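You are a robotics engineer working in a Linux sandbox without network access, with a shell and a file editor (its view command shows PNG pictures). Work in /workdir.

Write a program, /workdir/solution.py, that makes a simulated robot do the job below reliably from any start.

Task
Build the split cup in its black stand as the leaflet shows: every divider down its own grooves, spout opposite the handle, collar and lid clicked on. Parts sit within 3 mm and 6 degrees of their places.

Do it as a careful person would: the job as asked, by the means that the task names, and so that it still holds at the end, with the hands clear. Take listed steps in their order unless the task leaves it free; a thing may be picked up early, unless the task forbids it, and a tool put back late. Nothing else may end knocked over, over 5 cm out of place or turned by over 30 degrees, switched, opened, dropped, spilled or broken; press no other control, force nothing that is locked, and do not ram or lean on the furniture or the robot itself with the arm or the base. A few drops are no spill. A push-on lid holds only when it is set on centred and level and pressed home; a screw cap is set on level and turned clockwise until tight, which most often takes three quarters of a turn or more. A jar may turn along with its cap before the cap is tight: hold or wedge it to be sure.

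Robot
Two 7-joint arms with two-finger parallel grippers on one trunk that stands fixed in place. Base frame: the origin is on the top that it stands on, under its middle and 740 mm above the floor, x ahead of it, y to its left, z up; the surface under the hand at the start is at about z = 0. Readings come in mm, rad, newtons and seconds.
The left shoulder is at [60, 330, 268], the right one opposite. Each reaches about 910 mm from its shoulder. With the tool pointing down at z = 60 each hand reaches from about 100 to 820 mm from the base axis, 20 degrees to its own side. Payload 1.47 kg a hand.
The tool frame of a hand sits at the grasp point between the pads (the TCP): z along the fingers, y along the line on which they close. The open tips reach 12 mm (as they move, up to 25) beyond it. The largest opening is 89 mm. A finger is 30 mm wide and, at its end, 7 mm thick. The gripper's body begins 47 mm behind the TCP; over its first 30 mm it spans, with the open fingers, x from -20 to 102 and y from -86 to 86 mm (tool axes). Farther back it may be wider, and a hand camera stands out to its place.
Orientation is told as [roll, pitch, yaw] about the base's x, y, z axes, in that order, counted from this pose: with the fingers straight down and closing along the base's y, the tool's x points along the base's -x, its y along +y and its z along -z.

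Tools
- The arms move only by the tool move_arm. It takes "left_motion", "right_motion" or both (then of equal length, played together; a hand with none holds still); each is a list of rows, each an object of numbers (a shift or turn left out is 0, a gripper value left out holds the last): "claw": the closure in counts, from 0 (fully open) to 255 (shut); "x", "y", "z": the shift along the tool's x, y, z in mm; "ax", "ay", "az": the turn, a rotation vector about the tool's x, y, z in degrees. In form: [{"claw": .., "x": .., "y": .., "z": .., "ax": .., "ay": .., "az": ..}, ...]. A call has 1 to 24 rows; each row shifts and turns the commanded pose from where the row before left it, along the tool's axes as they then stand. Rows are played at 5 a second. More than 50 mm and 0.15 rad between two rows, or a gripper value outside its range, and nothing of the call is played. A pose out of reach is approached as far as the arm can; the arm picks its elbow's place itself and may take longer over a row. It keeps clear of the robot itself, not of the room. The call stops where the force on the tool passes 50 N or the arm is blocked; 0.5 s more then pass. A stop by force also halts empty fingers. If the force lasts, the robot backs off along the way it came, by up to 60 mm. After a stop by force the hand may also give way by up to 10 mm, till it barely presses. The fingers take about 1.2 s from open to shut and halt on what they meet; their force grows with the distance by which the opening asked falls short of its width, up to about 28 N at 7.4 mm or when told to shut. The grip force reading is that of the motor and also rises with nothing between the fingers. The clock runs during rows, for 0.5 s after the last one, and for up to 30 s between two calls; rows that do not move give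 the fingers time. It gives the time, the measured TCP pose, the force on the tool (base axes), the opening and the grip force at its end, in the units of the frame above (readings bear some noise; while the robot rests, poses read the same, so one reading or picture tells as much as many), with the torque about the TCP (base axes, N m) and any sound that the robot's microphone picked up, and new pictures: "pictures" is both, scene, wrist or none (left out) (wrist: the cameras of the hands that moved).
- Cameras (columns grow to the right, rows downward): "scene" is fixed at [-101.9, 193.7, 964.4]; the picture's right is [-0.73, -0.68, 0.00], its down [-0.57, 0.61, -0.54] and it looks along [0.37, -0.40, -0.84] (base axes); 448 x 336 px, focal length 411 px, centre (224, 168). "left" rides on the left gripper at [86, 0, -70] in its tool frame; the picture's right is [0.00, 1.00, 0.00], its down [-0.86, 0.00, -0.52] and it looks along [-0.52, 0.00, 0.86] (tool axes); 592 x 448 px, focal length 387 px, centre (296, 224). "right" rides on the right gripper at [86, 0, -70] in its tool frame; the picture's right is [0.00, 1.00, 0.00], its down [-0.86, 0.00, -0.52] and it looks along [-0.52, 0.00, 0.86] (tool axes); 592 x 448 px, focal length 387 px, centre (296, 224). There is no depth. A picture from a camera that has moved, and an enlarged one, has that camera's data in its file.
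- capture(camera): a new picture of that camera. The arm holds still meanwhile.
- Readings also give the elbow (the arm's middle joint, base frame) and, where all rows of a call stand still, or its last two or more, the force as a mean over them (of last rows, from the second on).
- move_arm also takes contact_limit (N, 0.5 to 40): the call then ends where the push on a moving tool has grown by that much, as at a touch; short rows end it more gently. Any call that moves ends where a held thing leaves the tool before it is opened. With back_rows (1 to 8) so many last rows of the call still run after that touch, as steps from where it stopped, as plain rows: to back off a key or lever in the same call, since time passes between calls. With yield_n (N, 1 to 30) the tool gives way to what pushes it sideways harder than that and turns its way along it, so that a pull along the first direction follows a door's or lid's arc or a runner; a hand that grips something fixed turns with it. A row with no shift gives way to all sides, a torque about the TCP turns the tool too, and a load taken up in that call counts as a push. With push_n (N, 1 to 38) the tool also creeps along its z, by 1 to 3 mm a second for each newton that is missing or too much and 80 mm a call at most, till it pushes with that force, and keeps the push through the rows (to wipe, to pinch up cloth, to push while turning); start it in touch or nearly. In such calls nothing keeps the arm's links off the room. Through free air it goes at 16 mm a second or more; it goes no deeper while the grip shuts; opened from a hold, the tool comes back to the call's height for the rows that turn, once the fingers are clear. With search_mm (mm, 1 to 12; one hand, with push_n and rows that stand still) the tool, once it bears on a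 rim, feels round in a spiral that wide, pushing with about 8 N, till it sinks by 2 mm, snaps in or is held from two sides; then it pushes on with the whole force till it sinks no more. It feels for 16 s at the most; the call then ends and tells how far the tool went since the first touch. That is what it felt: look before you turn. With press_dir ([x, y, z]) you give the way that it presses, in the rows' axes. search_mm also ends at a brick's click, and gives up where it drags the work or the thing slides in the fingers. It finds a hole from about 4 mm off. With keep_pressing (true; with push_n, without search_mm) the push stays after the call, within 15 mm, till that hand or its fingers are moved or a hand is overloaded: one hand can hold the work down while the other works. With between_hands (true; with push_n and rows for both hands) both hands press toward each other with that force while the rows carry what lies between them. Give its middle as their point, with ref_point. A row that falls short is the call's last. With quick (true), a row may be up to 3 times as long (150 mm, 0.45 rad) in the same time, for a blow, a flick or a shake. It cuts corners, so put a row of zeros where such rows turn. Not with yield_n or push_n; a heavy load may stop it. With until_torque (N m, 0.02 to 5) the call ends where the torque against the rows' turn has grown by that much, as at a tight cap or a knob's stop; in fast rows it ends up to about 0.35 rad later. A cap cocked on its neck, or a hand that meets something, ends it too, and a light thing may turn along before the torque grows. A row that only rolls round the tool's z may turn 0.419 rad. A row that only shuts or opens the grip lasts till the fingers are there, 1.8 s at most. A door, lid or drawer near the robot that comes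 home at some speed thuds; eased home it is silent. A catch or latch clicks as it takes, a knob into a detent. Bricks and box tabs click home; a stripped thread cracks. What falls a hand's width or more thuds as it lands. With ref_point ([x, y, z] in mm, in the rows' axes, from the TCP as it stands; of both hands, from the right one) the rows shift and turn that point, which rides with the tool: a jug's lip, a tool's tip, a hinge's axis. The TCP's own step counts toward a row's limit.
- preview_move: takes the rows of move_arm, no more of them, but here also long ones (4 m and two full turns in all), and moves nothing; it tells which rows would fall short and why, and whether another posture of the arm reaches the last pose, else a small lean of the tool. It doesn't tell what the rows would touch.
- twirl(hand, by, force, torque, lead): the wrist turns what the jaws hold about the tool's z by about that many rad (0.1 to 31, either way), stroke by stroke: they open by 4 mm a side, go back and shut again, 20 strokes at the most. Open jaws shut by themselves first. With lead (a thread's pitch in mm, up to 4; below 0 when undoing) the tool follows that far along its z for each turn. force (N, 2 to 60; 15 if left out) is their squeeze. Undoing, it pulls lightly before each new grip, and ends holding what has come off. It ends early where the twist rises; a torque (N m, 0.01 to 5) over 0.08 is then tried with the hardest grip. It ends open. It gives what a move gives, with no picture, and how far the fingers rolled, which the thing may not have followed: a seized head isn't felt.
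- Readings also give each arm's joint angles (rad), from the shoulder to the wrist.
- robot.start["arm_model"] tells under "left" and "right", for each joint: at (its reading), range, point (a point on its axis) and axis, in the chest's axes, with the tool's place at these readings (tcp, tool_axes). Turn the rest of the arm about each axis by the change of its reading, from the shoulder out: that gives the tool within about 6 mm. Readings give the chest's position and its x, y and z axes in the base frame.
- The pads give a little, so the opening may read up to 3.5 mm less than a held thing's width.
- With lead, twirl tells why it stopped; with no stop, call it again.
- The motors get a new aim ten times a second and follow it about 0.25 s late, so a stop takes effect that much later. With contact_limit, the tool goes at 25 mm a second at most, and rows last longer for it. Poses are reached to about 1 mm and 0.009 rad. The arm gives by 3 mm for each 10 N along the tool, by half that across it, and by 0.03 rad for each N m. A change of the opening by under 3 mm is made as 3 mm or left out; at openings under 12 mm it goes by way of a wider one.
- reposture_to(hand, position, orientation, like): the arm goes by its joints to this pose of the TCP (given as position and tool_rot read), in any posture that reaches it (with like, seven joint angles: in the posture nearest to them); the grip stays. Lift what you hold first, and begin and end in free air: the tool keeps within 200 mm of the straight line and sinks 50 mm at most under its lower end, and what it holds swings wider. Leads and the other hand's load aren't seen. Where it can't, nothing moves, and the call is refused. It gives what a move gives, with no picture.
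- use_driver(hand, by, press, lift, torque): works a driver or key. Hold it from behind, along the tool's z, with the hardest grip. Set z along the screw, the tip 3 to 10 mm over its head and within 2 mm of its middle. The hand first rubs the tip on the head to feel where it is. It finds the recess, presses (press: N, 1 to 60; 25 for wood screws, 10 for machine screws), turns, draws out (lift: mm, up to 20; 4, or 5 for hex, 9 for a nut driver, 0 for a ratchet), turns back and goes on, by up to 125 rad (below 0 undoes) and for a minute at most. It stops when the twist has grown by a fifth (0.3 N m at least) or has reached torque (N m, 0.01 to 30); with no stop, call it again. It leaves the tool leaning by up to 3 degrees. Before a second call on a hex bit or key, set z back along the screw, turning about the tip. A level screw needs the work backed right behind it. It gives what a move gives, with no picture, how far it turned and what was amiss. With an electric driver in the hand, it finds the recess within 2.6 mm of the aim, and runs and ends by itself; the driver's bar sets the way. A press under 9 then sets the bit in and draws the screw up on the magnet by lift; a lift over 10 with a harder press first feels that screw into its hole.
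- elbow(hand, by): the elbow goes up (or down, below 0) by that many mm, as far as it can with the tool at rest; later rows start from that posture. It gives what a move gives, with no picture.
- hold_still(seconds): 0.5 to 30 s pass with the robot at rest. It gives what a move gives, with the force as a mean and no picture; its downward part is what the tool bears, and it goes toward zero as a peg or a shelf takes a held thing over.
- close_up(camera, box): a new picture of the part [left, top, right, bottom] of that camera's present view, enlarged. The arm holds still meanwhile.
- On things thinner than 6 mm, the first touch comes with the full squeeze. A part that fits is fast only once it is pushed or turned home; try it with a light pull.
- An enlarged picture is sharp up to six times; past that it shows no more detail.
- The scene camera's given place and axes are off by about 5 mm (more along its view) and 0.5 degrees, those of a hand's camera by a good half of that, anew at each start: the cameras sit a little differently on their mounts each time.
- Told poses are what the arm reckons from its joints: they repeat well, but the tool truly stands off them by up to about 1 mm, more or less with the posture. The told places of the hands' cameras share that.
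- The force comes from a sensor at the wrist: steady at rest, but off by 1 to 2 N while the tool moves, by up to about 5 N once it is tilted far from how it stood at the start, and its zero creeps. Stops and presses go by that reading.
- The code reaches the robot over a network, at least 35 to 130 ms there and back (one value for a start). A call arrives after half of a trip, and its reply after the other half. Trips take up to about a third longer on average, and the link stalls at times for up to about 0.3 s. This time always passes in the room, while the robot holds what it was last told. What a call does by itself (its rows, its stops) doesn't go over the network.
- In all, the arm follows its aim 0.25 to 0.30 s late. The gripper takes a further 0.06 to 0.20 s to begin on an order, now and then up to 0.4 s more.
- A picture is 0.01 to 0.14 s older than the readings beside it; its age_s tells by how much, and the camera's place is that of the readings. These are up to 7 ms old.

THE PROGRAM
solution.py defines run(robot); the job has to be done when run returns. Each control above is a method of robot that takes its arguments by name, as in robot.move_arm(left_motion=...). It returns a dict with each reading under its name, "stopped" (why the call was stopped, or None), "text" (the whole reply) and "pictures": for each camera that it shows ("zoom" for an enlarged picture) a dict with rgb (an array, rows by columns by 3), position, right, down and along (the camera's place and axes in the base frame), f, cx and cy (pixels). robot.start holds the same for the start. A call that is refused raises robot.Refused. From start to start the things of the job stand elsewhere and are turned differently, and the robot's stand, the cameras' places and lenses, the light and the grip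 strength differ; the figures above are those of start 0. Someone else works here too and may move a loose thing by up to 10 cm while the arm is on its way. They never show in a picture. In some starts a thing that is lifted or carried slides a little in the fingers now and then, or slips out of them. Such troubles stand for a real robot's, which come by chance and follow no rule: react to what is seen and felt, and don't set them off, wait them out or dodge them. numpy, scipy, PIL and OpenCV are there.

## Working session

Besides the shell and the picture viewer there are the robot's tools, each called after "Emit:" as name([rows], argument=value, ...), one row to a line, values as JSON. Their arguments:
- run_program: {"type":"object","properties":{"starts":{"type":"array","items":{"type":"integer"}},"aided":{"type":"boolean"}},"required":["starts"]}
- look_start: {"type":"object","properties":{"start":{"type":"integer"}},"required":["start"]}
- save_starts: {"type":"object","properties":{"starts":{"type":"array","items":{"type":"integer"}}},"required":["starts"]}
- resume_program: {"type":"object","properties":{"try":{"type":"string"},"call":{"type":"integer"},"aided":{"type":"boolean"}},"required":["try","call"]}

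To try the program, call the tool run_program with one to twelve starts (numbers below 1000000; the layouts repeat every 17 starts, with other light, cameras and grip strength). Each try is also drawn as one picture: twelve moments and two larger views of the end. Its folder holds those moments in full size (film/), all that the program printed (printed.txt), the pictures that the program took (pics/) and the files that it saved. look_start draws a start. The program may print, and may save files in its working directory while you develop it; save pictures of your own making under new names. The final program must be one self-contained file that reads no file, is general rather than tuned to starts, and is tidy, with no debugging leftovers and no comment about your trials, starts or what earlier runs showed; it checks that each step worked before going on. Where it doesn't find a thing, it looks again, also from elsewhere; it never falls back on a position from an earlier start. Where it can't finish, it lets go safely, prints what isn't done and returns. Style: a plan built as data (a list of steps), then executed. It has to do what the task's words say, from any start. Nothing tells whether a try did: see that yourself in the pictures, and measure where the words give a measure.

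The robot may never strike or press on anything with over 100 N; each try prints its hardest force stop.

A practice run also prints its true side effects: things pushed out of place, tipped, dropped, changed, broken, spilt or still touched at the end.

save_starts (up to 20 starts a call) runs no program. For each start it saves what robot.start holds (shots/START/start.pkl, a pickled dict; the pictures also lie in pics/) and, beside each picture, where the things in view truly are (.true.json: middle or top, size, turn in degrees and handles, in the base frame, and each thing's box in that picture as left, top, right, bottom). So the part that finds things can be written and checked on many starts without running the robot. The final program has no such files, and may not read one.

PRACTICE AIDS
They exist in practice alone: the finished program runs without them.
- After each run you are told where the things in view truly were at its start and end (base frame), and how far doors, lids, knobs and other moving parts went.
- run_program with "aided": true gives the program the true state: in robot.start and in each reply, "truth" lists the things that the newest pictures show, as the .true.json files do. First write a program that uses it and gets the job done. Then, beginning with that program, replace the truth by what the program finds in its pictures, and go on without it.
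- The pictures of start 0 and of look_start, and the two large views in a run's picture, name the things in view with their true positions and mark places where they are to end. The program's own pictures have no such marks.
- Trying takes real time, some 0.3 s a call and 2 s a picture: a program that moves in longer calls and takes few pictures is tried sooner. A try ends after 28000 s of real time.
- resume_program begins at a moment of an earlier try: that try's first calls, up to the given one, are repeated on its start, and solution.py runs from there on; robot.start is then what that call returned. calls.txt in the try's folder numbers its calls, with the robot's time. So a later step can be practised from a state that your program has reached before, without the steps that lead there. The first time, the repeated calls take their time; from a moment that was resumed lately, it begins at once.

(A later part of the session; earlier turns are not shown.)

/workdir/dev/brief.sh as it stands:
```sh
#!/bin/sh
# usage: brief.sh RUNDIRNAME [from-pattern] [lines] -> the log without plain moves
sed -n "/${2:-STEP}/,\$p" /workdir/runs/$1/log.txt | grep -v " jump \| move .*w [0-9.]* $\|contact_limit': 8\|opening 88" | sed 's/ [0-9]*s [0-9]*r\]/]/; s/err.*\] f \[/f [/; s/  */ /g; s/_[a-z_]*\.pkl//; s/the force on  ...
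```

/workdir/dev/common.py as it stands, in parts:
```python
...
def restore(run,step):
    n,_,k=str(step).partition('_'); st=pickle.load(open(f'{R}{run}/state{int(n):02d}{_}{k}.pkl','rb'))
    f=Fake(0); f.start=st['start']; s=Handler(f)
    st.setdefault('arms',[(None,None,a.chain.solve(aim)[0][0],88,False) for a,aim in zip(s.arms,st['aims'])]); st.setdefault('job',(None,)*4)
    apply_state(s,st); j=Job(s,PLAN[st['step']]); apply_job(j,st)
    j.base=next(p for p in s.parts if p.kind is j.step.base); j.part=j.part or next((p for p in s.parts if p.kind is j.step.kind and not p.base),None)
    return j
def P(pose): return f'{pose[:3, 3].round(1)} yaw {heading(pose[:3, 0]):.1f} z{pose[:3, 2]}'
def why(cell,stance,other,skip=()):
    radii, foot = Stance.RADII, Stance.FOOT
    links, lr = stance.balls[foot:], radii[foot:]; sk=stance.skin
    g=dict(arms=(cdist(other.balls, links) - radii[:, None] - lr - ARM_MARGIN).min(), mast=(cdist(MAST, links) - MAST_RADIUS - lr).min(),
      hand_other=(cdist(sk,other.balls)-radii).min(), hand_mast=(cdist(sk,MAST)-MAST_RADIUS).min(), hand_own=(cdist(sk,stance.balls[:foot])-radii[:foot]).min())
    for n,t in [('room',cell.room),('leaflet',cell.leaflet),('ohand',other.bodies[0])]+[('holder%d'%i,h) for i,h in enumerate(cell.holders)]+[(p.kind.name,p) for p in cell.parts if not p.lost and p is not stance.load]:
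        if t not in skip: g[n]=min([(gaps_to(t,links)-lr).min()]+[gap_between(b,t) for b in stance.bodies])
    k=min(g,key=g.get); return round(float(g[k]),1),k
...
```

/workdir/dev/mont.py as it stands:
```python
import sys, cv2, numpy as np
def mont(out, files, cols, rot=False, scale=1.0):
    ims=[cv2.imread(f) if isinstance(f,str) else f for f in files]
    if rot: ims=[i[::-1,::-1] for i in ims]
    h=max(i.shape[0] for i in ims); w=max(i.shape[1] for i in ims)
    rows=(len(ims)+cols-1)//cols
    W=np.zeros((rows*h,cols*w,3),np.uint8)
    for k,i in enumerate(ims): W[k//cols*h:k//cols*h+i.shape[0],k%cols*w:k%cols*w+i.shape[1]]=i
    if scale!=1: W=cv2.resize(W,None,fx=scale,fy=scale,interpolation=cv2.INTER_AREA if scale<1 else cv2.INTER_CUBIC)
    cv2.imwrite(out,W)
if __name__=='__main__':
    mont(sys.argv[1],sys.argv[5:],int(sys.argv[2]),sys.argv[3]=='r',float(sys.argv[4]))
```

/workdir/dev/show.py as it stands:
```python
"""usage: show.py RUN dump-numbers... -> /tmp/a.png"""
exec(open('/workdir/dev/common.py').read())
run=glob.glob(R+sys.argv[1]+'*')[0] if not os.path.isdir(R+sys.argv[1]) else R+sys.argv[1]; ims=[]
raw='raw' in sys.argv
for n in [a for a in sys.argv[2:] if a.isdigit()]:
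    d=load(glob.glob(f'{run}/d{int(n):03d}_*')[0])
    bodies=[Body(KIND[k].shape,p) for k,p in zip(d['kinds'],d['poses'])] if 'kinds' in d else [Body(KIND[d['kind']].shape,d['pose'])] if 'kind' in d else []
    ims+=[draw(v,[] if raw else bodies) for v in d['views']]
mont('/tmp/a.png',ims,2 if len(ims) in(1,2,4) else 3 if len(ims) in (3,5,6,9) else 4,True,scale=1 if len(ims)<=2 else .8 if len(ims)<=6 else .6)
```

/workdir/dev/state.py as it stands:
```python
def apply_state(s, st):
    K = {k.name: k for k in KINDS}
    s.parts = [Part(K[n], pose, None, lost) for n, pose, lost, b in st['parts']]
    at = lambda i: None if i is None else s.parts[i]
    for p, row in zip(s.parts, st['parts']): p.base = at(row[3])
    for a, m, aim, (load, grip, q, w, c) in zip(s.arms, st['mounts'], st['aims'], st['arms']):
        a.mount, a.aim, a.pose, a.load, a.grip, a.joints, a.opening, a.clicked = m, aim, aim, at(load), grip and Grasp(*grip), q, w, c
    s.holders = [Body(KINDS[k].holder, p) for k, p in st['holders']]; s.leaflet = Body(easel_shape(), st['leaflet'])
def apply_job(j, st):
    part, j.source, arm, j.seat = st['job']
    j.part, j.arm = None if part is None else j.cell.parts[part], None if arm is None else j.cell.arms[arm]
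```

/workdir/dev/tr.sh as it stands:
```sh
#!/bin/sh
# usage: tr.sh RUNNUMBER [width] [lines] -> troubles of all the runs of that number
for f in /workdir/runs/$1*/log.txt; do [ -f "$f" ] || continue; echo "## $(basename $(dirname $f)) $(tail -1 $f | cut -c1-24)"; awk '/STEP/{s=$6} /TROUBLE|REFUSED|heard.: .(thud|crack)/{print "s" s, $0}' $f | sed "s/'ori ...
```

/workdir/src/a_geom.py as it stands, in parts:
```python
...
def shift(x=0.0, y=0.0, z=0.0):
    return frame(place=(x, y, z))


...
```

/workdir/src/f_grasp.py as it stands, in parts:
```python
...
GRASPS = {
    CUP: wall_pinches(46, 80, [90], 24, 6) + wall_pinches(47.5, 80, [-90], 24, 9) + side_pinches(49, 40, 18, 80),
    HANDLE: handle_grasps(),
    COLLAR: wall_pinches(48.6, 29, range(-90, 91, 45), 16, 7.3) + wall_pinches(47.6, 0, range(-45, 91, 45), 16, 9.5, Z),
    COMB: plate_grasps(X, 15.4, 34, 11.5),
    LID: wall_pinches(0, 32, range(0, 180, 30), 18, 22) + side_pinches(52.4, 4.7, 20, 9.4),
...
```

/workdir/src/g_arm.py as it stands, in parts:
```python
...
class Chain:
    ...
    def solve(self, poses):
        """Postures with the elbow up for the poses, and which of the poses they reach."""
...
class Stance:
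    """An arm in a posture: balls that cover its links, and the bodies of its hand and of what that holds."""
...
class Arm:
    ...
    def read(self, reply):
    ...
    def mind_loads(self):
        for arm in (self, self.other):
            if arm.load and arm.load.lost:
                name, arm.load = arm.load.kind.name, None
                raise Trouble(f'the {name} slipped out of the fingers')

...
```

Emit:
run_program(starts=[119,122,126,127,130,134], aided=true)

```text
start 119: the program ran to its end; ended at 1098 s after 683 calls; force stops 0; side effects: none; picture: runs/022_start119/film.png
truly, at the start (base frame, mm): cup stand middle [394.0, -205.0, 11.0], turned -26.0 degrees; split cup middle [197.0, -288.0, 40.0], turned 101.0 degrees; cup divider middle [449.0, 164.0, 47.0], turned -90.0 degrees; cup divider middle [269.0, 36.0, 47.0], turned -90.0 degrees; cup divider middle [269.0, 164.0, 47.0], turned -90.0 degrees; cup divider middle [449.0, 36.0, 47.0], turned -90.0 degrees; cup divider middle [359.0, 36.0, 47.0], turned -90.0 degrees; cup divider middle [359.0, 164.0, 47.0], turned -90.0 degrees; cup handle middle [325.0, -453.0, 34.0], turned 157.0 degrees; spout comb middle [220.0, -453.0, 26.0], turned 4.0 degrees; spout collar middle [264.0, -692.0, 20.0], turned 156.0 degrees; cup lid middle [493.0, -634.0, 23.0], turned 32.0 degrees; parts board middle [358.0, 100.0, 14.0], turned -90.0 degrees; split cup leaflet middle [615.0, -217.0, 133.0], turned -93.0 degrees; parts board middle [335.0, -535.0, 11.0], turned -86.0 degrees
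truly, at the end (base frame, mm): cup stand middle [394.0, -205.0, 11.0], turned -26.0 degrees; split cup middle [399.0, -206.0, 52.0], turned 3.0 degrees; cup divider middle [393.0, -173.0, 54.0], turned -177.0 degrees; cup handle middle [468.0, -200.0, 55.0], turned 3.0 degrees; spout comb middle [322.0, -209.0, 112.0], turned 3.0 degrees; spout collar middle [377.0, -205.0, 100.0], turned 3.0 degrees; cup lid middle [395.0, -204.0, 124.0], turned -158.0 degrees; parts board middle [335.0, -535.0, 11.0], turned -86.0 degrees

start 122: the program ran to its end; ended at 1078 s after 666 calls; force stops 0; side effects: none; picture: runs/022_start122/film.png
truly, at the start (base frame, mm): cup stand middle [383.0, -167.0, 11.0], turned -72.0 degrees; split cup middle [154.0, -120.0, 40.0], turned 121.0 degrees; cup divider middle [435.0, 270.0, 47.0], turned -87.0 degrees; cup divider middle [262.0, 133.0, 47.0], turned -87.0 degrees; cup divider middle [255.0, 260.0, 47.0], turned -87.0 degrees; cup divider middle [442.0, 142.0, 47.0], turned -87.0 degrees; cup divider middle [352.0, 137.0, 47.0], turned -87.0 degrees; cup divider middle [345.0, 265.0, 47.0], turned -87.0 degrees; cup handle middle [457.0, -461.0, 34.0], turned -136.0 degrees; spout comb middle [245.0, -370.0, 26.0], turned 0.0 degrees; spout collar middle [222.0, -571.0, 20.0], turned 81.0 degrees; cup lid middle [430.0, -600.0, 23.0], turned -132.0 degrees; split cup leaflet middle [629.0, -121.0, 133.0], turned -90.0 degrees; parts board middle [355.0, -460.0, 11.0], turned -90.0 degrees; parts board middle [347.0, 201.0, 14.0], turned -87.0 degrees
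truly, at the end (base frame, mm): cup stand middle [383.0, -167.0, 11.0], turned -72.0 degrees; split cup middle [388.0, -168.0, 52.0], turned 1.0 degrees; cup divider middle [385.0, -173.0, 54.0], turned 1.0 degrees; cup divider middle [385.0, -160.0, 54.0], turned -179.0 degrees; cup divider middle [384.0, -148.0, 54.0], turned 1.0 degrees; cup divider middle [385.0, -185.0, 54.0], turned 1.0 degrees; cup divider middle [384.0, -135.0, 54.0], turned 1.0 degrees; cup divider middle [385.0, -198.0, 54.0], turned 1.0 degrees; cup handle middle [492.0, -197.0, 7.0], turned 159.0 degrees; spout comb middle [311.0, -168.0, 112.0], turned -178.0 degrees; spout collar middle [366.0, -167.0, 100.0], turned 1.0 degrees; cup lid middle [384.0, -167.0, 124.0], turned -66.0 degrees; parts board middle [355.0, -460.0, 11.0], turned -90.0 degrees
gave up 7

start 126: the program ran to its end; ended at 1136 s after 648 calls; force stops 0; side effects: none; picture: runs/022_start126/film.png
truly, at the start (base frame, mm): cup stand middle [365.0, 143.0, 11.0], turned 178.0 degrees; split cup middle [437.0, -49.0, 49.0], turned -78.0 degrees; cup divider middle [426.0, 571.0, 47.0], turned -86.0 degrees; cup divider middle [254.0, 432.0, 47.0], turned -86.0 degrees; cup divider middle [246.0, 560.0, 47.0], turned -86.0 degrees; cup divider middle [434.0, 443.0, 47.0], turned -86.0 degrees; cup divider middle [344.0, 438.0, 47.0], turned -86.0 degrees; cup divider middle [336.0, 565.0, 47.0], turned -86.0 degrees; cup handle middle [562.0, -239.0, 25.0], turned 66.0 degrees; spout comb middle [248.0, -30.0, 26.0], turned 0.0 degrees; spout collar middle [132.0, 121.0, 15.0], turned 97.0 degrees; cup lid middle [279.0, -123.0, 25.0], turned -86.0 degrees; parts board middle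 [339.0, 501.0, 14.0], turned -86.0 degrees; parts board middle [358.0, -120.0, 11.0], turned -90.0 degrees; split cup leaflet middle [612.0, 203.0, 133.0], turned -89.0 degrees
truly, at the end (base frame, mm): cup stand middle [365.0, 143.0, 11.0], turned 178.0 degrees; split cup middle [370.0, 142.0, 52.0], turned 1.0 degrees; cup divider middle [366.0, 138.0, 54.0], turned -180.0 degrees; cup divider middle [365.0, 150.0, 54.0], turned 1.0 degrees; cup divider middle [366.0, 163.0, 54.0], turned 1.0 degrees; cup divider middle [422.0, 443.0, 47.0], turned -94.0 degrees; cup divider middle [365.0, 175.0, 54.0], turned -179.0 degrees; cup divider middle [413.0, 455.0, 46.0], turned -94.0 degrees; spout comb middle [293.0, 143.0, 112.0], turned 1.0 degrees; spout collar middle [348.0, 144.0, 100.0], turned 1.0 degrees; cup lid middle [366.0, 144.0, 124.0], turned -55.0 degrees; parts board middle [335.0, 512.0, 14.0], turned -94.0 degrees
truly, parts that move: second window sash turns from 0 (shut) to 80 (open) degrees: 0 at the start, 0 to 0 on the way, 0 at the end
gave up 1
gave up 2
gave up 7

start 127: the program ran to its end; ended at 288 s after 117 calls; force stops 0; side effects: none; picture: runs/022_start127/film.png
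truly, at the start (base frame, mm): cup stand middle [373.0, -177.0, 11.0], turned -41.0 degrees; split cup middle [375.0, -395.0, 49.0], turned -135.0 degrees; cup divider middle [427.0, 156.0, 47.0], turned -93.0 degrees; cup divider middle [241.0, 38.0, 47.0], turned -93.0 degrees; cup divider middle [248.0, 166.0, 47.0], turned -93.0 degrees; cup divider middle [420.0, 28.0, 47.0], turned -93.0 degrees; cup divider middle [330.0, 33.0, 47.0], turned -93.0 degrees; cup divider middle [338.0, 161.0, 47.0], turned -93.0 degrees; spout comb middle [248.0, -430.0, 26.0], turned 0.0 degrees; spout collar middle [294.0, -616.0, 24.0], turned 16.0 degrees; cup lid middle [595.0, -520.0, 16.0], turned -111.0 degrees; parts board middle [358.0, -520.0, 11.0], turned -90.0 degrees; split cup leaflet middle [618.0, -168.0, 133.0], turned -87.0 degrees; parts board middle [333.0, 97.0, 14.0], turned -93.0 degrees
truly, at the end (base frame, mm): cup stand middle [373.0, -177.0, 11.0], turned -41.0 degrees; split cup middle [258.0, -277.0, 45.0], turned -165.0 degrees; cup divider middle [427.0, 156.0, 47.0], turned -93.0 degrees; cup divider middle [241.0, 38.0, 47.0], turned -93.0 degrees; cup divider middle [248.0, 166.0, 47.0], turned -93.0 degrees; cup divider middle [420.0, 28.0, 47.0], turned -93.0 degrees; cup divider middle [330.0, 33.0, 47.0], turned -93.0 degrees; cup divider middle [338.0, 161.0, 47.0], turned -93.0 degrees; cup handle middle [180.0, -411.0, 25.0], turned -96.0 degrees; spout comb middle [248.0, -430.0, 26.0], turned 0.0 degrees; spout collar middle [294.0, -616.0, 24.0], turned 16.0 degrees; cup lid middle [595.0, -520.0, 16.0], turned -111.0 degrees; parts board middle [358.0, -520.0, 11.0], turned -90.0 degrees
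gave up 0
Not built in, because dev: cup, orange divider, yellow divider, pink divider, pink divider, yellow divider, orange divider, handle, collar, comb, lid

start 130: the program ran to its end; ended at 975 s after 593 calls; force stops 0; side effects: none; picture: runs/022_start130/film.png
truly, at the start (base frame, mm): cup stand middle [358.0, -179.0, 11.0], turned 81.0 degrees; split cup middle [348.0, -410.0, 46.0], turned 39.0 degrees; cup divider middle [449.0, 164.0, 47.0], turned -90.0 degrees; cup divider middle [449.0, 36.0, 47.0], turned -90.0 degrees; cup divider middle [359.0, 36.0, 47.0], turned -90.0 degrees; cup divider middle [359.0, 164.0, 47.0], turned -90.0 degrees; cup handle middle [137.0, -254.0, 25.0], turned -35.0 degrees; spout comb middle [245.0, -486.0, 26.0], turned 4.0 degrees; spout collar middle [220.0, -676.0, 22.0], turned -139.0 degrees; cup lid middle [422.0, -639.0, 25.0], turned 97.0 degrees; parts board middle [358.0, 100.0, 14.0], turned -90.0 degrees; split cup leaflet middle [620.0, -201.0, 133.0], turned -93.0 degrees; parts board middle [361.0, -568.0, 11.0], turned -86.0 degrees
truly, at the end (base frame, mm): cup stand middle [358.0, -179.0, 11.0], turned 81.0 degrees; split cup middle [363.0, -180.0, 52.0], turned 0.0 degrees; cup divider middle [359.0, -185.0, 54.0], turned 0.0 degrees; cup divider middle [359.0, -172.0, 54.0], turned 0.0 degrees; cup divider middle [359.0, -159.0, 54.0], turned 180.0 degrees; cup divider middle [359.0, -197.0, 54.0], turned 0.0 degrees; cup divider middle [360.0, -147.0, 54.0], turned 0.0 degrees; cup divider middle [359.0, -209.0, 54.0], turned 0.0 degrees; cup handle middle [433.0, -178.0, 55.0], turned 0.0 degrees; spout comb middle [286.0, -178.0, 112.0], turned 0.0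 degrees; spout collar middle [341.0, -178.0, 100.0], turned 0.0 degrees; cup lid middle [359.0, -178.0, 124.0], turned 157.0 degrees; parts board middle [361.0, -568.0, 11.0], turned -86.0 degrees
truly, parts that move: second window handle turns from 0 (shut) to 90 (open) degrees: 0 at the start, 0 to 0 on the way, 0 at the end

start 134: the program ran to its end; ended at 843 s after 536 calls; force stops 0; side effects: none; picture: runs/022_start134/film.png
truly, at the start (base frame, mm): cup stand middle [357.0, -208.0, 11.0], turned -25.0 degrees; split cup middle [376.0, -456.0, 49.0], turned -50.0 degrees; cup divider middle [431.0, 161.0, 47.0], turned -90.0 degrees; cup divider middle [252.0, 32.0, 47.0], turned -90.0 degrees; cup divider middle [251.0, 160.0, 47.0], turned -90.0 degrees; cup divider middle [432.0, 33.0, 47.0], turned -90.0 degrees; cup divider middle [342.0, 32.0, 47.0], turned -90.0 degrees; cup divider middle [341.0, 160.0, 47.0], turned -90.0 degrees; cup handle middle [324.0, -335.0, 25.0], turned 34.0 degrees; spout comb middle [221.0, -446.0, 26.0], turned 5.0 degrees; spout collar middle [231.0, -549.0, 24.0], turned 101.0 degrees; cup lid middle [430.0, -622.0, 25.0], turned 61.0 degrees; parts board middle [340.0, 96.0, 14.0], turned -90.0 degrees; split cup leaflet middle [618.0, -216.0, 133.0], turned -92.0 degrees; parts board middle [338.0, -527.0, 11.0], turned -85.0 degrees
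truly, at the end (base frame, mm): cup stand middle [357.0, -208.0, 11.0], turned -25.0 degrees; split cup middle [362.0, -210.0, 52.0], turned 0.0 degrees; cup divider middle [386.0, -86.0, 2.0], turned -35.0 degrees; cup divider middle [359.0, -177.0, 54.0], turned 180.0 degrees; cup handle middle [489.0, -224.0, 7.0], turned -174.0 degrees; spout comb middle [285.0, -208.0, 112.0], turned 180.0 degrees; spout collar middle [340.0, -208.0, 100.0], turned 0.0 degrees; cup lid middle [358.0, -208.0, 124.0], turned 121.0 degrees; parts board middle [338.0, -527.0, 11.0], turned -85.0 degrees
gave up 2
gave up 7
```

```bash
cd /workdir && sed -i "s/awk '\/STEP\/{s=\$6} \/TROUBLE|REFUSED|heard.: .(thud|crack)\//awk '\/STEP\/{s=\$6} \/TROUBLE|REFUSED\//; s/head -100/head -150/" dev/tr.sh; sh dev/tr.sh 022 110 45 | sed "s/TROUBLE //; s/ out of the fingers//; s/travel jump mind_loads//; s/('the //; s/')//; s/ divider//"
```

```text
## 022_start119 [683 1098s 1025r] END
s0 [75] cup cannot be made out in the fingers <- insert measure_held
s2 [130] INJECT loose [449.  37.  46.] [438. 119.  46.]
s2 [134] yellow is not where it was <- fetch pick sight
s3 [170] pink is not where it was <- fetch pick sight
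s4 [204] INJECT loose [259. 133.  46.] [218. 137.  46.]
s4 [209] pink is not where it was <- fetch pick sight
s5 [249] yellow is not where it was <- fetch pick sight
s5 [302] yellow slipped <- insert 
s6 [362] orange is not where it was <- fetch pick sight
s7 [393] INJECT loose [ 326. -453.   33.] [ 421. -446.   33.]
s7 [397] handle is not where it was <- fetch pick sight
s8 [478] collar slipped <- insert 
s9 [522] INJECT loose [ 220. -452.   25.] [ 198. -501.   25.]
s9 [528] comb is not where it was <- fetch pick sight
s9 [545] INJECT drop [ 259. -416.  133.]
s9 [547] comb slipped <- insert travel mind_loads
s10 [617] lid slipped <- insert travel move mind_loads
s10 [635] INJECT drop [ 466. -279.  259.]
s10 [637] lid slipped <- insert travel mind_loads
## 022_start122 [666 1078s 991r] END
s0 [68] INJECT drop [ 213. -109.  158.]
s0 [70] cup slipped <- insert travel mind_loads
s3 [176] INJECT drop [432. -93. 163.]
s3 [178] pink slipped <- insert travel mind_loads
s4 [244] INJECT drop [356. -52. 189.]
s4 [246] pink slipped <- insert travel mind_loads
s7 [377] INJECT drop [ 483. -305.  140.]
s7 [379] handle slipped <- insert travel mind_loads
s7 [394] fingers missed the handle <- fetch pick
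s7 [410] fingers missed the handle <- fetch pick
s7 [426] fingers missed the handle <- fetch pick
s7 [443] fingers missed the handle <- fetch pick
s7 [459] fingers missed the handle <- fetch pick
s7 [475] fingers missed the handle <- fetch pick
s7 [476] GAVE UP RuntimeError('dev cap
s10 [609] INJECT drop [ 455. -531.  143.]
s10 [611] lid slipped <- insert travel mind_loads
## 022_start126 [648 1136s 1159r] END
s0 [70] INJECT drop [433.  -7. 157.]
s0 [72] cup slipped <- insert travel mind_loads
s1 [119] INJECT drop [406. 448. 153.]
s1 [121] orange slipped <- insert travel mind_loads
s1 [137] fingers missed the orange <- fetch pick
s1 [151] fingers missed the orange <- fetch pick
s1 [152] ('no hand can get at the orange <- fetch choose_grasp
s1 [161] orange is not where it was <- fetch pick sight
s1 [170] orange is not where it was <- fetch pick sight
s1 [185] orange is not where it was <- fetch pick sight
s1 [186] GAVE UP RuntimeError('dev cap
s2 [188] yellow is not where it was <- fetch pick sight
s2 [203] fingers missed the yellow <- fetch pick
s2 [215] fingers missed the yellow <- fetch pick
s2 [227] fingers missed the yellow <- fetch pick
s2 [239] fingers missed the yellow <- fetch pick
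s2 [251] fingers missed the yellow <- fetch pick
s2 [263] fingers missed the yellow <- fetch pick
s2 [264] GAVE UP RuntimeError('dev cap
s4 [293] INJECT loose [254. 432.  46.] [275. 335.  46.]
s4 [299] pink is not where it was <- fetch pick sight
s5 [344] yellow is not where it was <- fetch pick sight
s6 [382] orange is not where it was <- fetch pick sight
s6 [396] INJECT built [369. 141.  52.] [365.  52.  52.]
s6 [404] cup is not where it was <- insert measure_held measure
s7 [432] INJECT loose [ 562. -241.   24.] [ 547. -306.   24.]
s7 [436] handle is not where it was <- fetch pick sight
s7 [453] INJECT drop [ 580. -160.  182.]
s7 [455] handle slipped <- insert travel mind_loads
s7 [461] ('no hand can get at the handle <- fetch choose_grasp
s7 [493] handle is not where it was <- fetch pick sight
s7 [498] ('no hand can get at the handle <- fetch choose_grasp
s7 [507] ('no hand can get at the handle <- fetch choose_grasp
s7 [531] ('no hand can get at the handle <- fetch choose_grasp
s7 [532] GAVE UP RuntimeError('dev cap
## 022_start127 [117 288s 366r] END
s0 [60] INJECT built [ 374. -178.   11.] [ 411. -156.   11.]
s0 [62] cup slipped <- insert 
s0 [71] cup is not where it was <- fetch pick sight
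s0 [80] cup is not where it was <- fetch pick sight
s0 [88] cup is not where it was <- fetch pick sight
s0 [97] cup is not where it was <- fetch pick sight
s0 [106] cup is not where it was <- fetch pick sight
s0 [114] cup is not where it was <- fetch pick sight
s0 [115] GAVE UP RuntimeError('dev cap
## 022_start130 [593 975s 1023r] END
s0 [69] INJECT drop [ 361. -383.  162.]
s0 [71] cup slipped <- insert travel mind_loads
s0 [83] cup lies otherwise than it seemed <- fetch pick sight
s2 [166] INJECT built [ 363. -179.   53.] [ 311. -263.   53.]
s2 [172] cup is not where it was <- insert measure_held measure
s5 [267] INJECT loose [269. 165.  44.] [298. 172.  44.]
s5 [271] yellow is not where it was <- fetch pick sight
s6 [307] orange is not where it was <- fetch pick sight
s6 [327] INJECT drop [ 366. -100.  157.]
s6 [329] orange slipped <- insert travel mind_loads
s8 [424] INJECT loose [ 221. -676.   21.] [ 164. -612.   21.]
s8 [429] collar is not where it was <- fetch pick sight
s9 [494] INJECT drop [ 266. -464.  134.]
s9 [496] comb slipped <- insert travel mind_loads
s10 [542] INJECT loose [ 422. -639.   23.] [ 449. -613.   23.]
s10 [548] lid is not where it was <- fetch pick sight
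## 022_start134 [536 842s 817r] END
s0 [50] INJECT loose [ 377. -456.   49.] [ 324. -382.   49.]
s0 [52] cup is not where it was <- fetch pick sight
s2 [130] INJECT drop [421. -92. 160.]
s2 [132] yellow slipped <- insert travel mind_loads
s2 [153] fingers missed the yellow <- fetch pick
s2 [168] fingers missed the yellow <- fetch pick
s2 [187] fingers missed the yellow <- fetch pick
s2 [205] fingers missed the yellow <- fetch pick
s2 [212] yellow is not where it was <- fetch pick sight
s2 [233] fingers missed the yellow <- fetch pick
s2 [234] GAVE UP RuntimeError('dev cap
s5 [290] INJECT loose [250. 160.  45.] [173. 174.  45.]
s5 [295] yellow is not where it was <- fetch pick sight
s6 [332] orange is not where it was <- fetch pick sight
s7 [378] INJECT drop [ 377. -284.  148.]
s7 [380] handle slipped <- insert travel mind_loads
s7 [386] ('no hand can get at the handle <- fetch choose_grasp
s7 [391] ('no hand can get at the handle <- fetch choose_grasp
s7 [396] ('no hand can get at the handle <- fetch choose_grasp
s7 [401] ('no hand can get at the handle <- fetch choose_grasp
s7 [406] ('no hand can get at the handle <- fetch choose_grasp
s7 [411] ('no hand can get at the handle <- fetch choose_grasp
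s7 [412] GAVE UP RuntimeError('dev cap
s8 [412] INJECT loose [ 232. -550.   23.] [ 209. -477.   23.]
s8 [414] collar is not where it was <- fetch pick sight
```

```bash
cd /workdir && sh dev/brief.sh 022_start122 "STEP 7 handle attempt 1" 24 | cut -c1-170; echo; sh dev/brief.sh 022_start134 "STEP 2 yellow divider attempt 1" 44 | grep -v "sight\|recog\|search" | cut -c1-170
```

```text
[380] =========== STEP 7 handle attempt 1
[383] search handle d067
[385] recognise handle [ 495. -198. 12.] -> [ 500. -174.4 4.8] yaw 159.3 z[-0.35 -0.94 0.01] score 0.98 168 d068
[385] GRASP handle right 75 width 50 cost 20 [ 499.7 -200.9 26.4] yaw -20.6 z[ 0.3 -0.12 -0.95]
[387] sight handle [-1.21 -0.57 -0.28 -0.07 -0.03 0.56] [0.94] d069
[388] right opening 70 -> 69.9 f [ 0.8 -0.5 -0.8]
[391] sight handle [ 0.53 0.09 0.05 -0.08 -0.05 -0.87] [0.91 0.93] d070
[392] right move [ 490.9 -197.3 57. ] f [ 0.3 -0.3 -0.9] w 69.9 {'contact_limit': 5}
[393] move_arm stopped: stopped in row 2 (right hand): 
[393] right move [ 500.5 -201. 26.7] f [-0.4 -0.2 1.3] w 69.9 {'contact_limit': 5}
[394] TROUBLE Trouble('the fingers missed the handle') <- fetch pick
[395] truth (492, -197, 7, 159, 90)
[395] =========== STEP 7 handle attempt 2
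[395] GRASP handle left 75 width 50 cost 20 [ 500.5 -201. 26.7] yaw -20.5 z[ 0.3 -0.12 -0.95]
[403] sight handle [-0.11 -0.48 0.07 -1.11 -0.05 0.05] [0.99] d071
[404] left opening 70 -> 69.9 f [0.7 1. 0.3]
[407] sight handle [ 0.01 -0.5 -0.02 0.48 0.05 -0.23] [0.99 0.92] d072
[408] left move [ 491. -198. 57.7] f [0.6 1.1 0.1] w 69.9 {'contact_limit': 5}
[409] move_arm stopped: stopped in row 2 (left hand): 
[409] left move [ 500.6 -201.4 27.4] f [0.7 0.9 0.7] w 69.9 {'contact_limit': 5}
[410] TROUBLE Trouble('the fingers missed the handle') <- fetch pick
[411] truth (492, -197, 7, 159, 90)
[411] =========== STEP 7 handle attempt 3
[411] GRASP handle right 75 width 50 cost 20 [ 500.6 -201.4 27.4] yaw -20.8 z[ 0.3 -0.1 -0.95]

[133] =========== STEP 2 yellow divider attempt 1
[140] GRASP yellow divider right 79 width 81.1 cost 20 [373. -83.3 13.2] yaw 57.9 z[ 0.01 -0. -1. ]
[147] right move [373.2 -85.1 47.1] f [0.4 0.3 0.2] w 88.5 {'contact_limit': 5}
[148] right move [373.7 -84.7 19.1] f [0.2 0.1 0.1] w 88.5 {'contact_limit': 5}
[149] move_arm stopped: stopped in row 7 (right hand): 
[149] right move [373.9 -84.5 7.2] f [-0.1 -0.1 0.8] w 88.8 {'pace': 1.5, 'contact_limit': 3}
[151] right opening 0 -> 0.0 f [-2.4 2.7 19.8]
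[153] TROUBLE Trouble('the fingers missed the yellow divider') <- fetch pick
[154] truth (251, 160, 47, -90, 1) (377, -90, 2, -33, 90)
[154] =========== STEP 2 yellow divider attempt 2
[154] GRASP yellow divider right 85 width 75 cost 30 [347.2 -77. 16.8] yaw -32.0 z[ 0.02 0.01 -1. ]
[158] right opening 85 -> 84.8 f [ 0.1 0.2 -0.1]
[162] right move [353.9 -74.9 48.7] f [0.1 0.3 0.1] w 84.8 {'contact_limit': 5}
[163] right move [353.9 -74.9 20.7] f [-0.9 0.1 2.9] w 85.2 {'contact_limit': 5}
[164] move_arm stopped: stopped in row 4 (right hand): 
[164] right move [353.9 -74.9 8.3] f [ 0.6 -0.8 2.6] w 85.2 {'pace': 1.5, 'contact_limit': 3}
[166] right opening 0 -> 0.0 f [-1.2 -0.8 5.4]
[167] right opening 85 -> 84.8 f [ 0.3 0.2 -0.1]
[168] TROUBLE Trouble('the fingers missed the yellow divider') <- fetch pick
[169] truth (250, 160, 47, -90, 0) (376, -93, 2, -33, 90)
[169] =========== STEP 2 yellow divider attempt 3
[169] GRASP yellow divider left 85 width 75 cost 30 [353.9 -74.9 16.7] yaw -32.7 z[ 0. -0. -1.]
[177] left opening 85 -> 85.5 f [-0.6 0.2 -0.3]
[181] left move [352.5 -78. 48.6] f [-0.3 0.3 0.1] w 85.5 {'contact_limit': 5}
[182] left move [352.9 -77.9 20.6] f [-0.6 -0.1 2.5] w 85.5 {'contact_limit': 5}
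[183] move_arm stopped: stopped in row 3 (left hand): 
[183] left move [353.1 -77.9 8.2] f [-0.7 -0.1 1.5] w 85.5 {'pace': 1.5, 'contact_limit': 3}
[185] left opening 0 -> 0.0 f [-0.9 -1. 3.6]
[186] left opening 85 -> 84.8 f [-0.4 0.4 -0.1]
[187] TROUBLE Trouble('the fingers missed the yellow divider') <- fetch pick
[188] truth (250, 160, 47, -89, 0) (379, -93, 2, -35, 90)
[188] =========== STEP 2 yellow divider attempt 4
[188] GRASP yellow divider right 84 width 75 cost 30 [352.9 -77.9 16.6] yaw 147.0 z[ 0.01 0. -1. ]
[195] right opening 85 -> 84.8 f [0.1 0.3 0. ]
```

```bash
cd /workdir && sh dev/brief.sh 022_start127 "STEP 0 cup attempt 1" 14 | cut -c1-170; ls runs/022_start127 | grep -m3 -A3 "d015"
```

```text
[63] =========== STEP 0 cup attempt 1
[66] search cup d016
[68] recognise cup [ 391. -204. 45.] -> [ 429. -162.9 101.7] yaw 78.3 z[-0.43 -0.32 -0.85] score 0.63 14 d017
[68] GRASP cup right 81 width 80 cost 0 [ 403.5 -216.4 87.2] yaw -20.8 z[ 0.18 0.89 -0.42]
[71] sight cup [ 1.63 0.92 1.8 -0.01 0.33 16.04] [0.18] d018
[71] TROUBLE Trouble('the cup is not where it was') <- fetch pick sight
[72] truth (258, -277, 45, -165, 90)
[72] =========== STEP 0 cup attempt 2
[75] search cup d019
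[77] recognise cup [ 397. -176. 45.] -> [ 421.6 -145.3 89.8] yaw -26.2 z[-0.57 -0.14 -0.81] score 0.67 24 d020
[77] GRASP cup right 84 width 80 cost 20 [ 359.7 -131.7 81.3] yaw 92.0 z[ 0.82 -0.05 -0.56]
[80] sight cup [-3.3 -1.72 -0.97 0.03 5.39 3.7 ] [0.26] d021
[80] TROUBLE Trouble('the cup is not where it was') <- fetch pick sight
[81] truth (258, -277, 45, -165, 90)
d015_sight_cup.pkl
d016_search.pkl
d017_rec_cup.pkl
d018_sight_cup.pkl
```

```bash
cd /workdir; grep "^\[\(14[89]\|15[0-3]\|16[3-6]\|18[2-5]\) " runs/022_start134/log.txt | grep -v TROUBLE | sed 's/ [0-9]*s [0-9]*r\]/]/; s/  */ /g' | cut -c1-200; grep "^\[393 " runs/022_start122/log.txt | cut -c1-220; python3 dev/show.py 022_start127 16 17
```

```text
[148] right move [373.7 -84.7 19.1] err [0.22 0.12 0.39] [-0.04 0.08 -0.13] f [0.2 0.1 0.1] w 88.5 {'contact_limit': 5}
[149] move_arm stopped: stopped in row 7 (right hand): the force on the tool changed by as much as {}
[149] right move [373.9 -84.5 7.2] err [0.32 0.24 0.01] [-0.04 0.08 -0.13] f [-0.1 -0.1 0.8] w 88.8 {'pace': 1.5, 'contact_limit': 3}
[150] right move [373.7 -84.7 16.4] err [ 0.27 0.18 -0.25] [-0.15 0.08 -0.13] f [-0.1 0.1 0.1] w 88.5 
[151] right opening 0 -> 0.0 f [-2.4 2.7 19.8]
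[152] right opening 88.8 -> 88.8 f [0.1 0.3 0.1]
[153] right move [372.9 -85.4 65.1] err [0.49 0.01 0.2 ] [-0.04 -0.15 -0.07] f [ 0.1 0. -0.2] w 88.8 
[163] right move [353.9 -74.9 20.7] err [0.7 0.91 1.39] [ 0.24 -0.01 0.13] f [-0.9 0.1 2.9] w 85.2 {'contact_limit': 5}
[164] move_arm stopped: stopped in row 4 (right hand): the force on the tool changed by as much as {}
[164] right move [353.9 -74.9 8.3] err [1. 0.91 1.19] [ 0.41 -0.13 0.01] f [ 0.6 -0.8 2.6] w 85.2 {'pace': 1.5, 'contact_limit': 3}
[165] right move [353.9 -74.9 24.4] err [ 0.1 0.31 -0.13] [ 0.18 -0.13 -0.1 ] f [ 0.2 0.2 -0.3] w 84.8 
[166] right opening 0 -> 0.0 f [-1.2 -0.8 5.4]
[182] left move [352.9 -77.9 20.6] err [-0.38 -0.28 1.57] [-0.13 -0.1 -0.16] f [-0.6 -0.1 2.5] w 85.5 {'contact_limit': 5}
[183] move_arm stopped: stopped in row 3 (left hand): the force on the tool changed by as much as w {}
[183] left move [353.1 -77.9 8.2] err [-0.48 -0.58 1.27] [ 0.27 -0.33 -0.21] f [-0.7 -0.1 1.5] w 85.5 {'pace': 1.5, 'contact_limit': 3}
[184] left move [352.8 -77.9 24.3] err [0.37 0.32 0.85] [ 0.04 -0.22 -0.22] f [-0.2 0.2 -0.1] w 85.5 
[185] left opening 0 -> 0.0 f [-0.9 -1. 3.6]
[393 665s 657r]     move_arm stopped: stopped in row 2 (right hand): the force on the tool changed by as much as  {}
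[393 665s 657r]   right move [ 500.5 -201.    26.7] err [-0.12  0.74 -0.13] [-0.01 -0.07 -0.1 ] f [-0.4 -0.2  1.3] w 69.9 {'contact_limit': 5}
```

View /tmp/a.png

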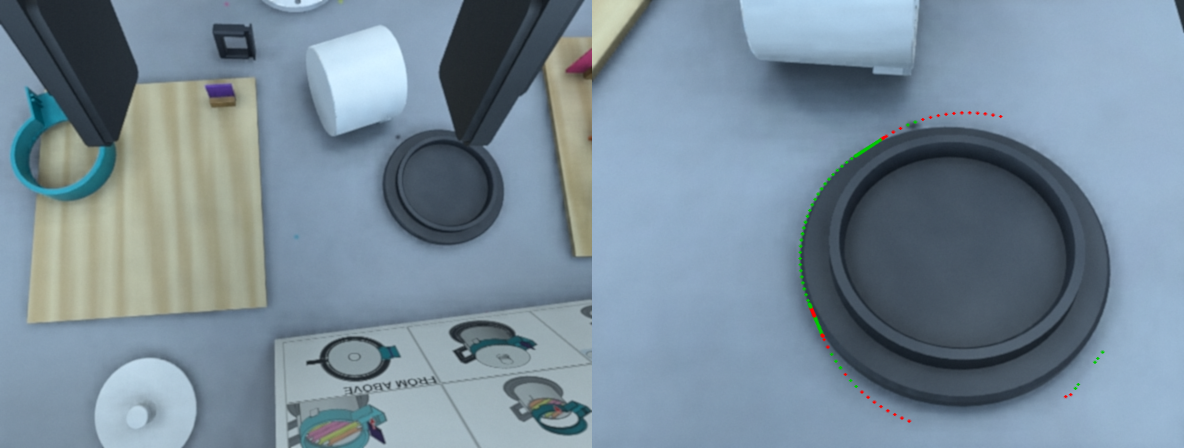

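```bash
cd /workdir && grep -h "recognise" runs/022*/log.txt | awk '$1+0>=0' | sed 's/.*recognise \([a-z]*\).*z\[\(.*\)\] score \([0-9.]*\) \([-0-9]*\).*/\1 \3/' | awk '{a[$1]=a[$1]" "int($2*100)} END{for(k in a) print k,a[k]}' | while read k r; do echo $k $(echo $r | tr ' ' '\n' | sort -n | awk '$1<90' | tr '\n' ' '); done; sh dev/brief.sh 022_start126 "STEP 1 orange divider attempt 1" 16 | cut -c1-170; cat > /tmp/t.py <<'E'
exec(open('/workdir/dev/common.py').read())
for run,st in (('022_start134','7_2'),('022_start126','7_3')):
    j=restore(run,st); c=j.cell; p=j.part; print(run,P(p.pose),p.middle,P(c.leaflet.pose)); p.lost=False
    out=[]
    for arm,(k,g) in itertools.product(c.arms,enumerate(GRASPS[p.kind])):
        pose=p.pose@g.pose
        if pose[2,2]<-.3:
            q,ok=arm.chain.solve(pose@shift(z=-3))
            if ok[0]: out.append((*why(c,Stance(arm,q[0],g.opening),arm.other.parked,[p]),arm.side,k,g.width))
    print(sorted(out)[::-1][:6])
E
python3 /tmp/t.py
```

```text
orange 22 27 56 61 71 86 87 89
stand 10 11 18 52 80 84 84 85 85 86 86 88
lid 57 85 86 88
comb
yellow 50 83 83 85
pink 87 89
cup 48 60 63 65 67 68 69 70 78 83 84 87 87 89 89
handle 5 38 42 43 45 47 63 70 89 89 89
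collar 85 86 87 87 87 88 88 89 89
[122] =========== STEP 1 orange divider attempt 1
[125] search orange divider d025
[127] recognise orange divider [429. 450. 42.] -> [415.2 459.8 11.8] yaw 81.9 z[ 0.19 -0.1 0.98] score 0.86 46 d026
[127] GRASP orange divider left 1 width 3 cost 0 [431.3 451.4 95.8] yaw -98.1 z[-0.19 0.1 -0.98]
[129] sight orange divider [-1.3 -0.51 -0.86 -0.11 -0.61 -0.9 ] [0.8] d027
[130] left opening 23 -> 22.8 f [ 0. -0.2 -0.6]
[132] sight orange divider [-6.24 5.46 -3.73 3.06 4.99 2.06] [0.98 0.98] d028
[133] left move [437.5 450.3 122. ] f [ 0.3 0.1 -0.4] w 22.8 {'contact_limit': 5}
[134] left move [429.6 451.2 91. ] f [-0.1 -0.6 -0.8] w 22.8 {'contact_limit': 5}
[135] left opening 0 -> 8.4 f [-1.6 0.9 1.7]
[136] left opening 23 -> 22.8 f [ 0. -0.3 -0.7]
[137] TROUBLE Trouble('the fingers missed the orange divider') <- fetch pick
[138] truth (329, 449, 47, -94, 3) (413, 454, 46, -94, 14)
[138] =========== STEP 1 orange divider attempt 2
[138] GRASP orange divider left 59 width 3 cost 30 [430.9 463.7 91. ] yaw -96.0 z[-0.25 0.03 -0.97]
[142] sight orange divider [ 0.55 4.66 -1.14 -0.11 1.05 1.9 ] [0.97] d029
022_start134 [ 486.6 -199.     6. ] yaw -173.7 z[ 0.11 -0.99 -0.  ] [ 490.64 -223.73    5.87] [ 523.4 -211.     0. ] yaw -2.0 z[0. 0. 1.]
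[(-1.8, 'leaflet', 'right', 75, 50), (-1.8, 'leaflet', 'left', 75, 50), (-2.8, 'leaflet', 'right', 69, 46), (-2.8, 'leaflet', 'right', 66, 46), (-2.8, 'leaflet', 'left', 69, 46), (-2.8, 'leaflet', 'left', 66, 46)]
022_start126 [704.4  10.6   8.4] yaw 161.5 z[-0.32 -0.95 -0.05] [697.69 -13.47   7.1 ] [514.  200.6   0. ] yaw 0.0 z[0. 0. 1.]
[(-25.7, 'room', 'right', 56, 46), (-46.0, 'room', 'right', 59, 46), (-49.2, 'leaflet', 'right', 70, 50), (-51.8, 'room', 'right', 68, 46), (-51.8, 'room', 'right', 67, 46), (-52.8, 'room', 'right', 64, 46)]
```

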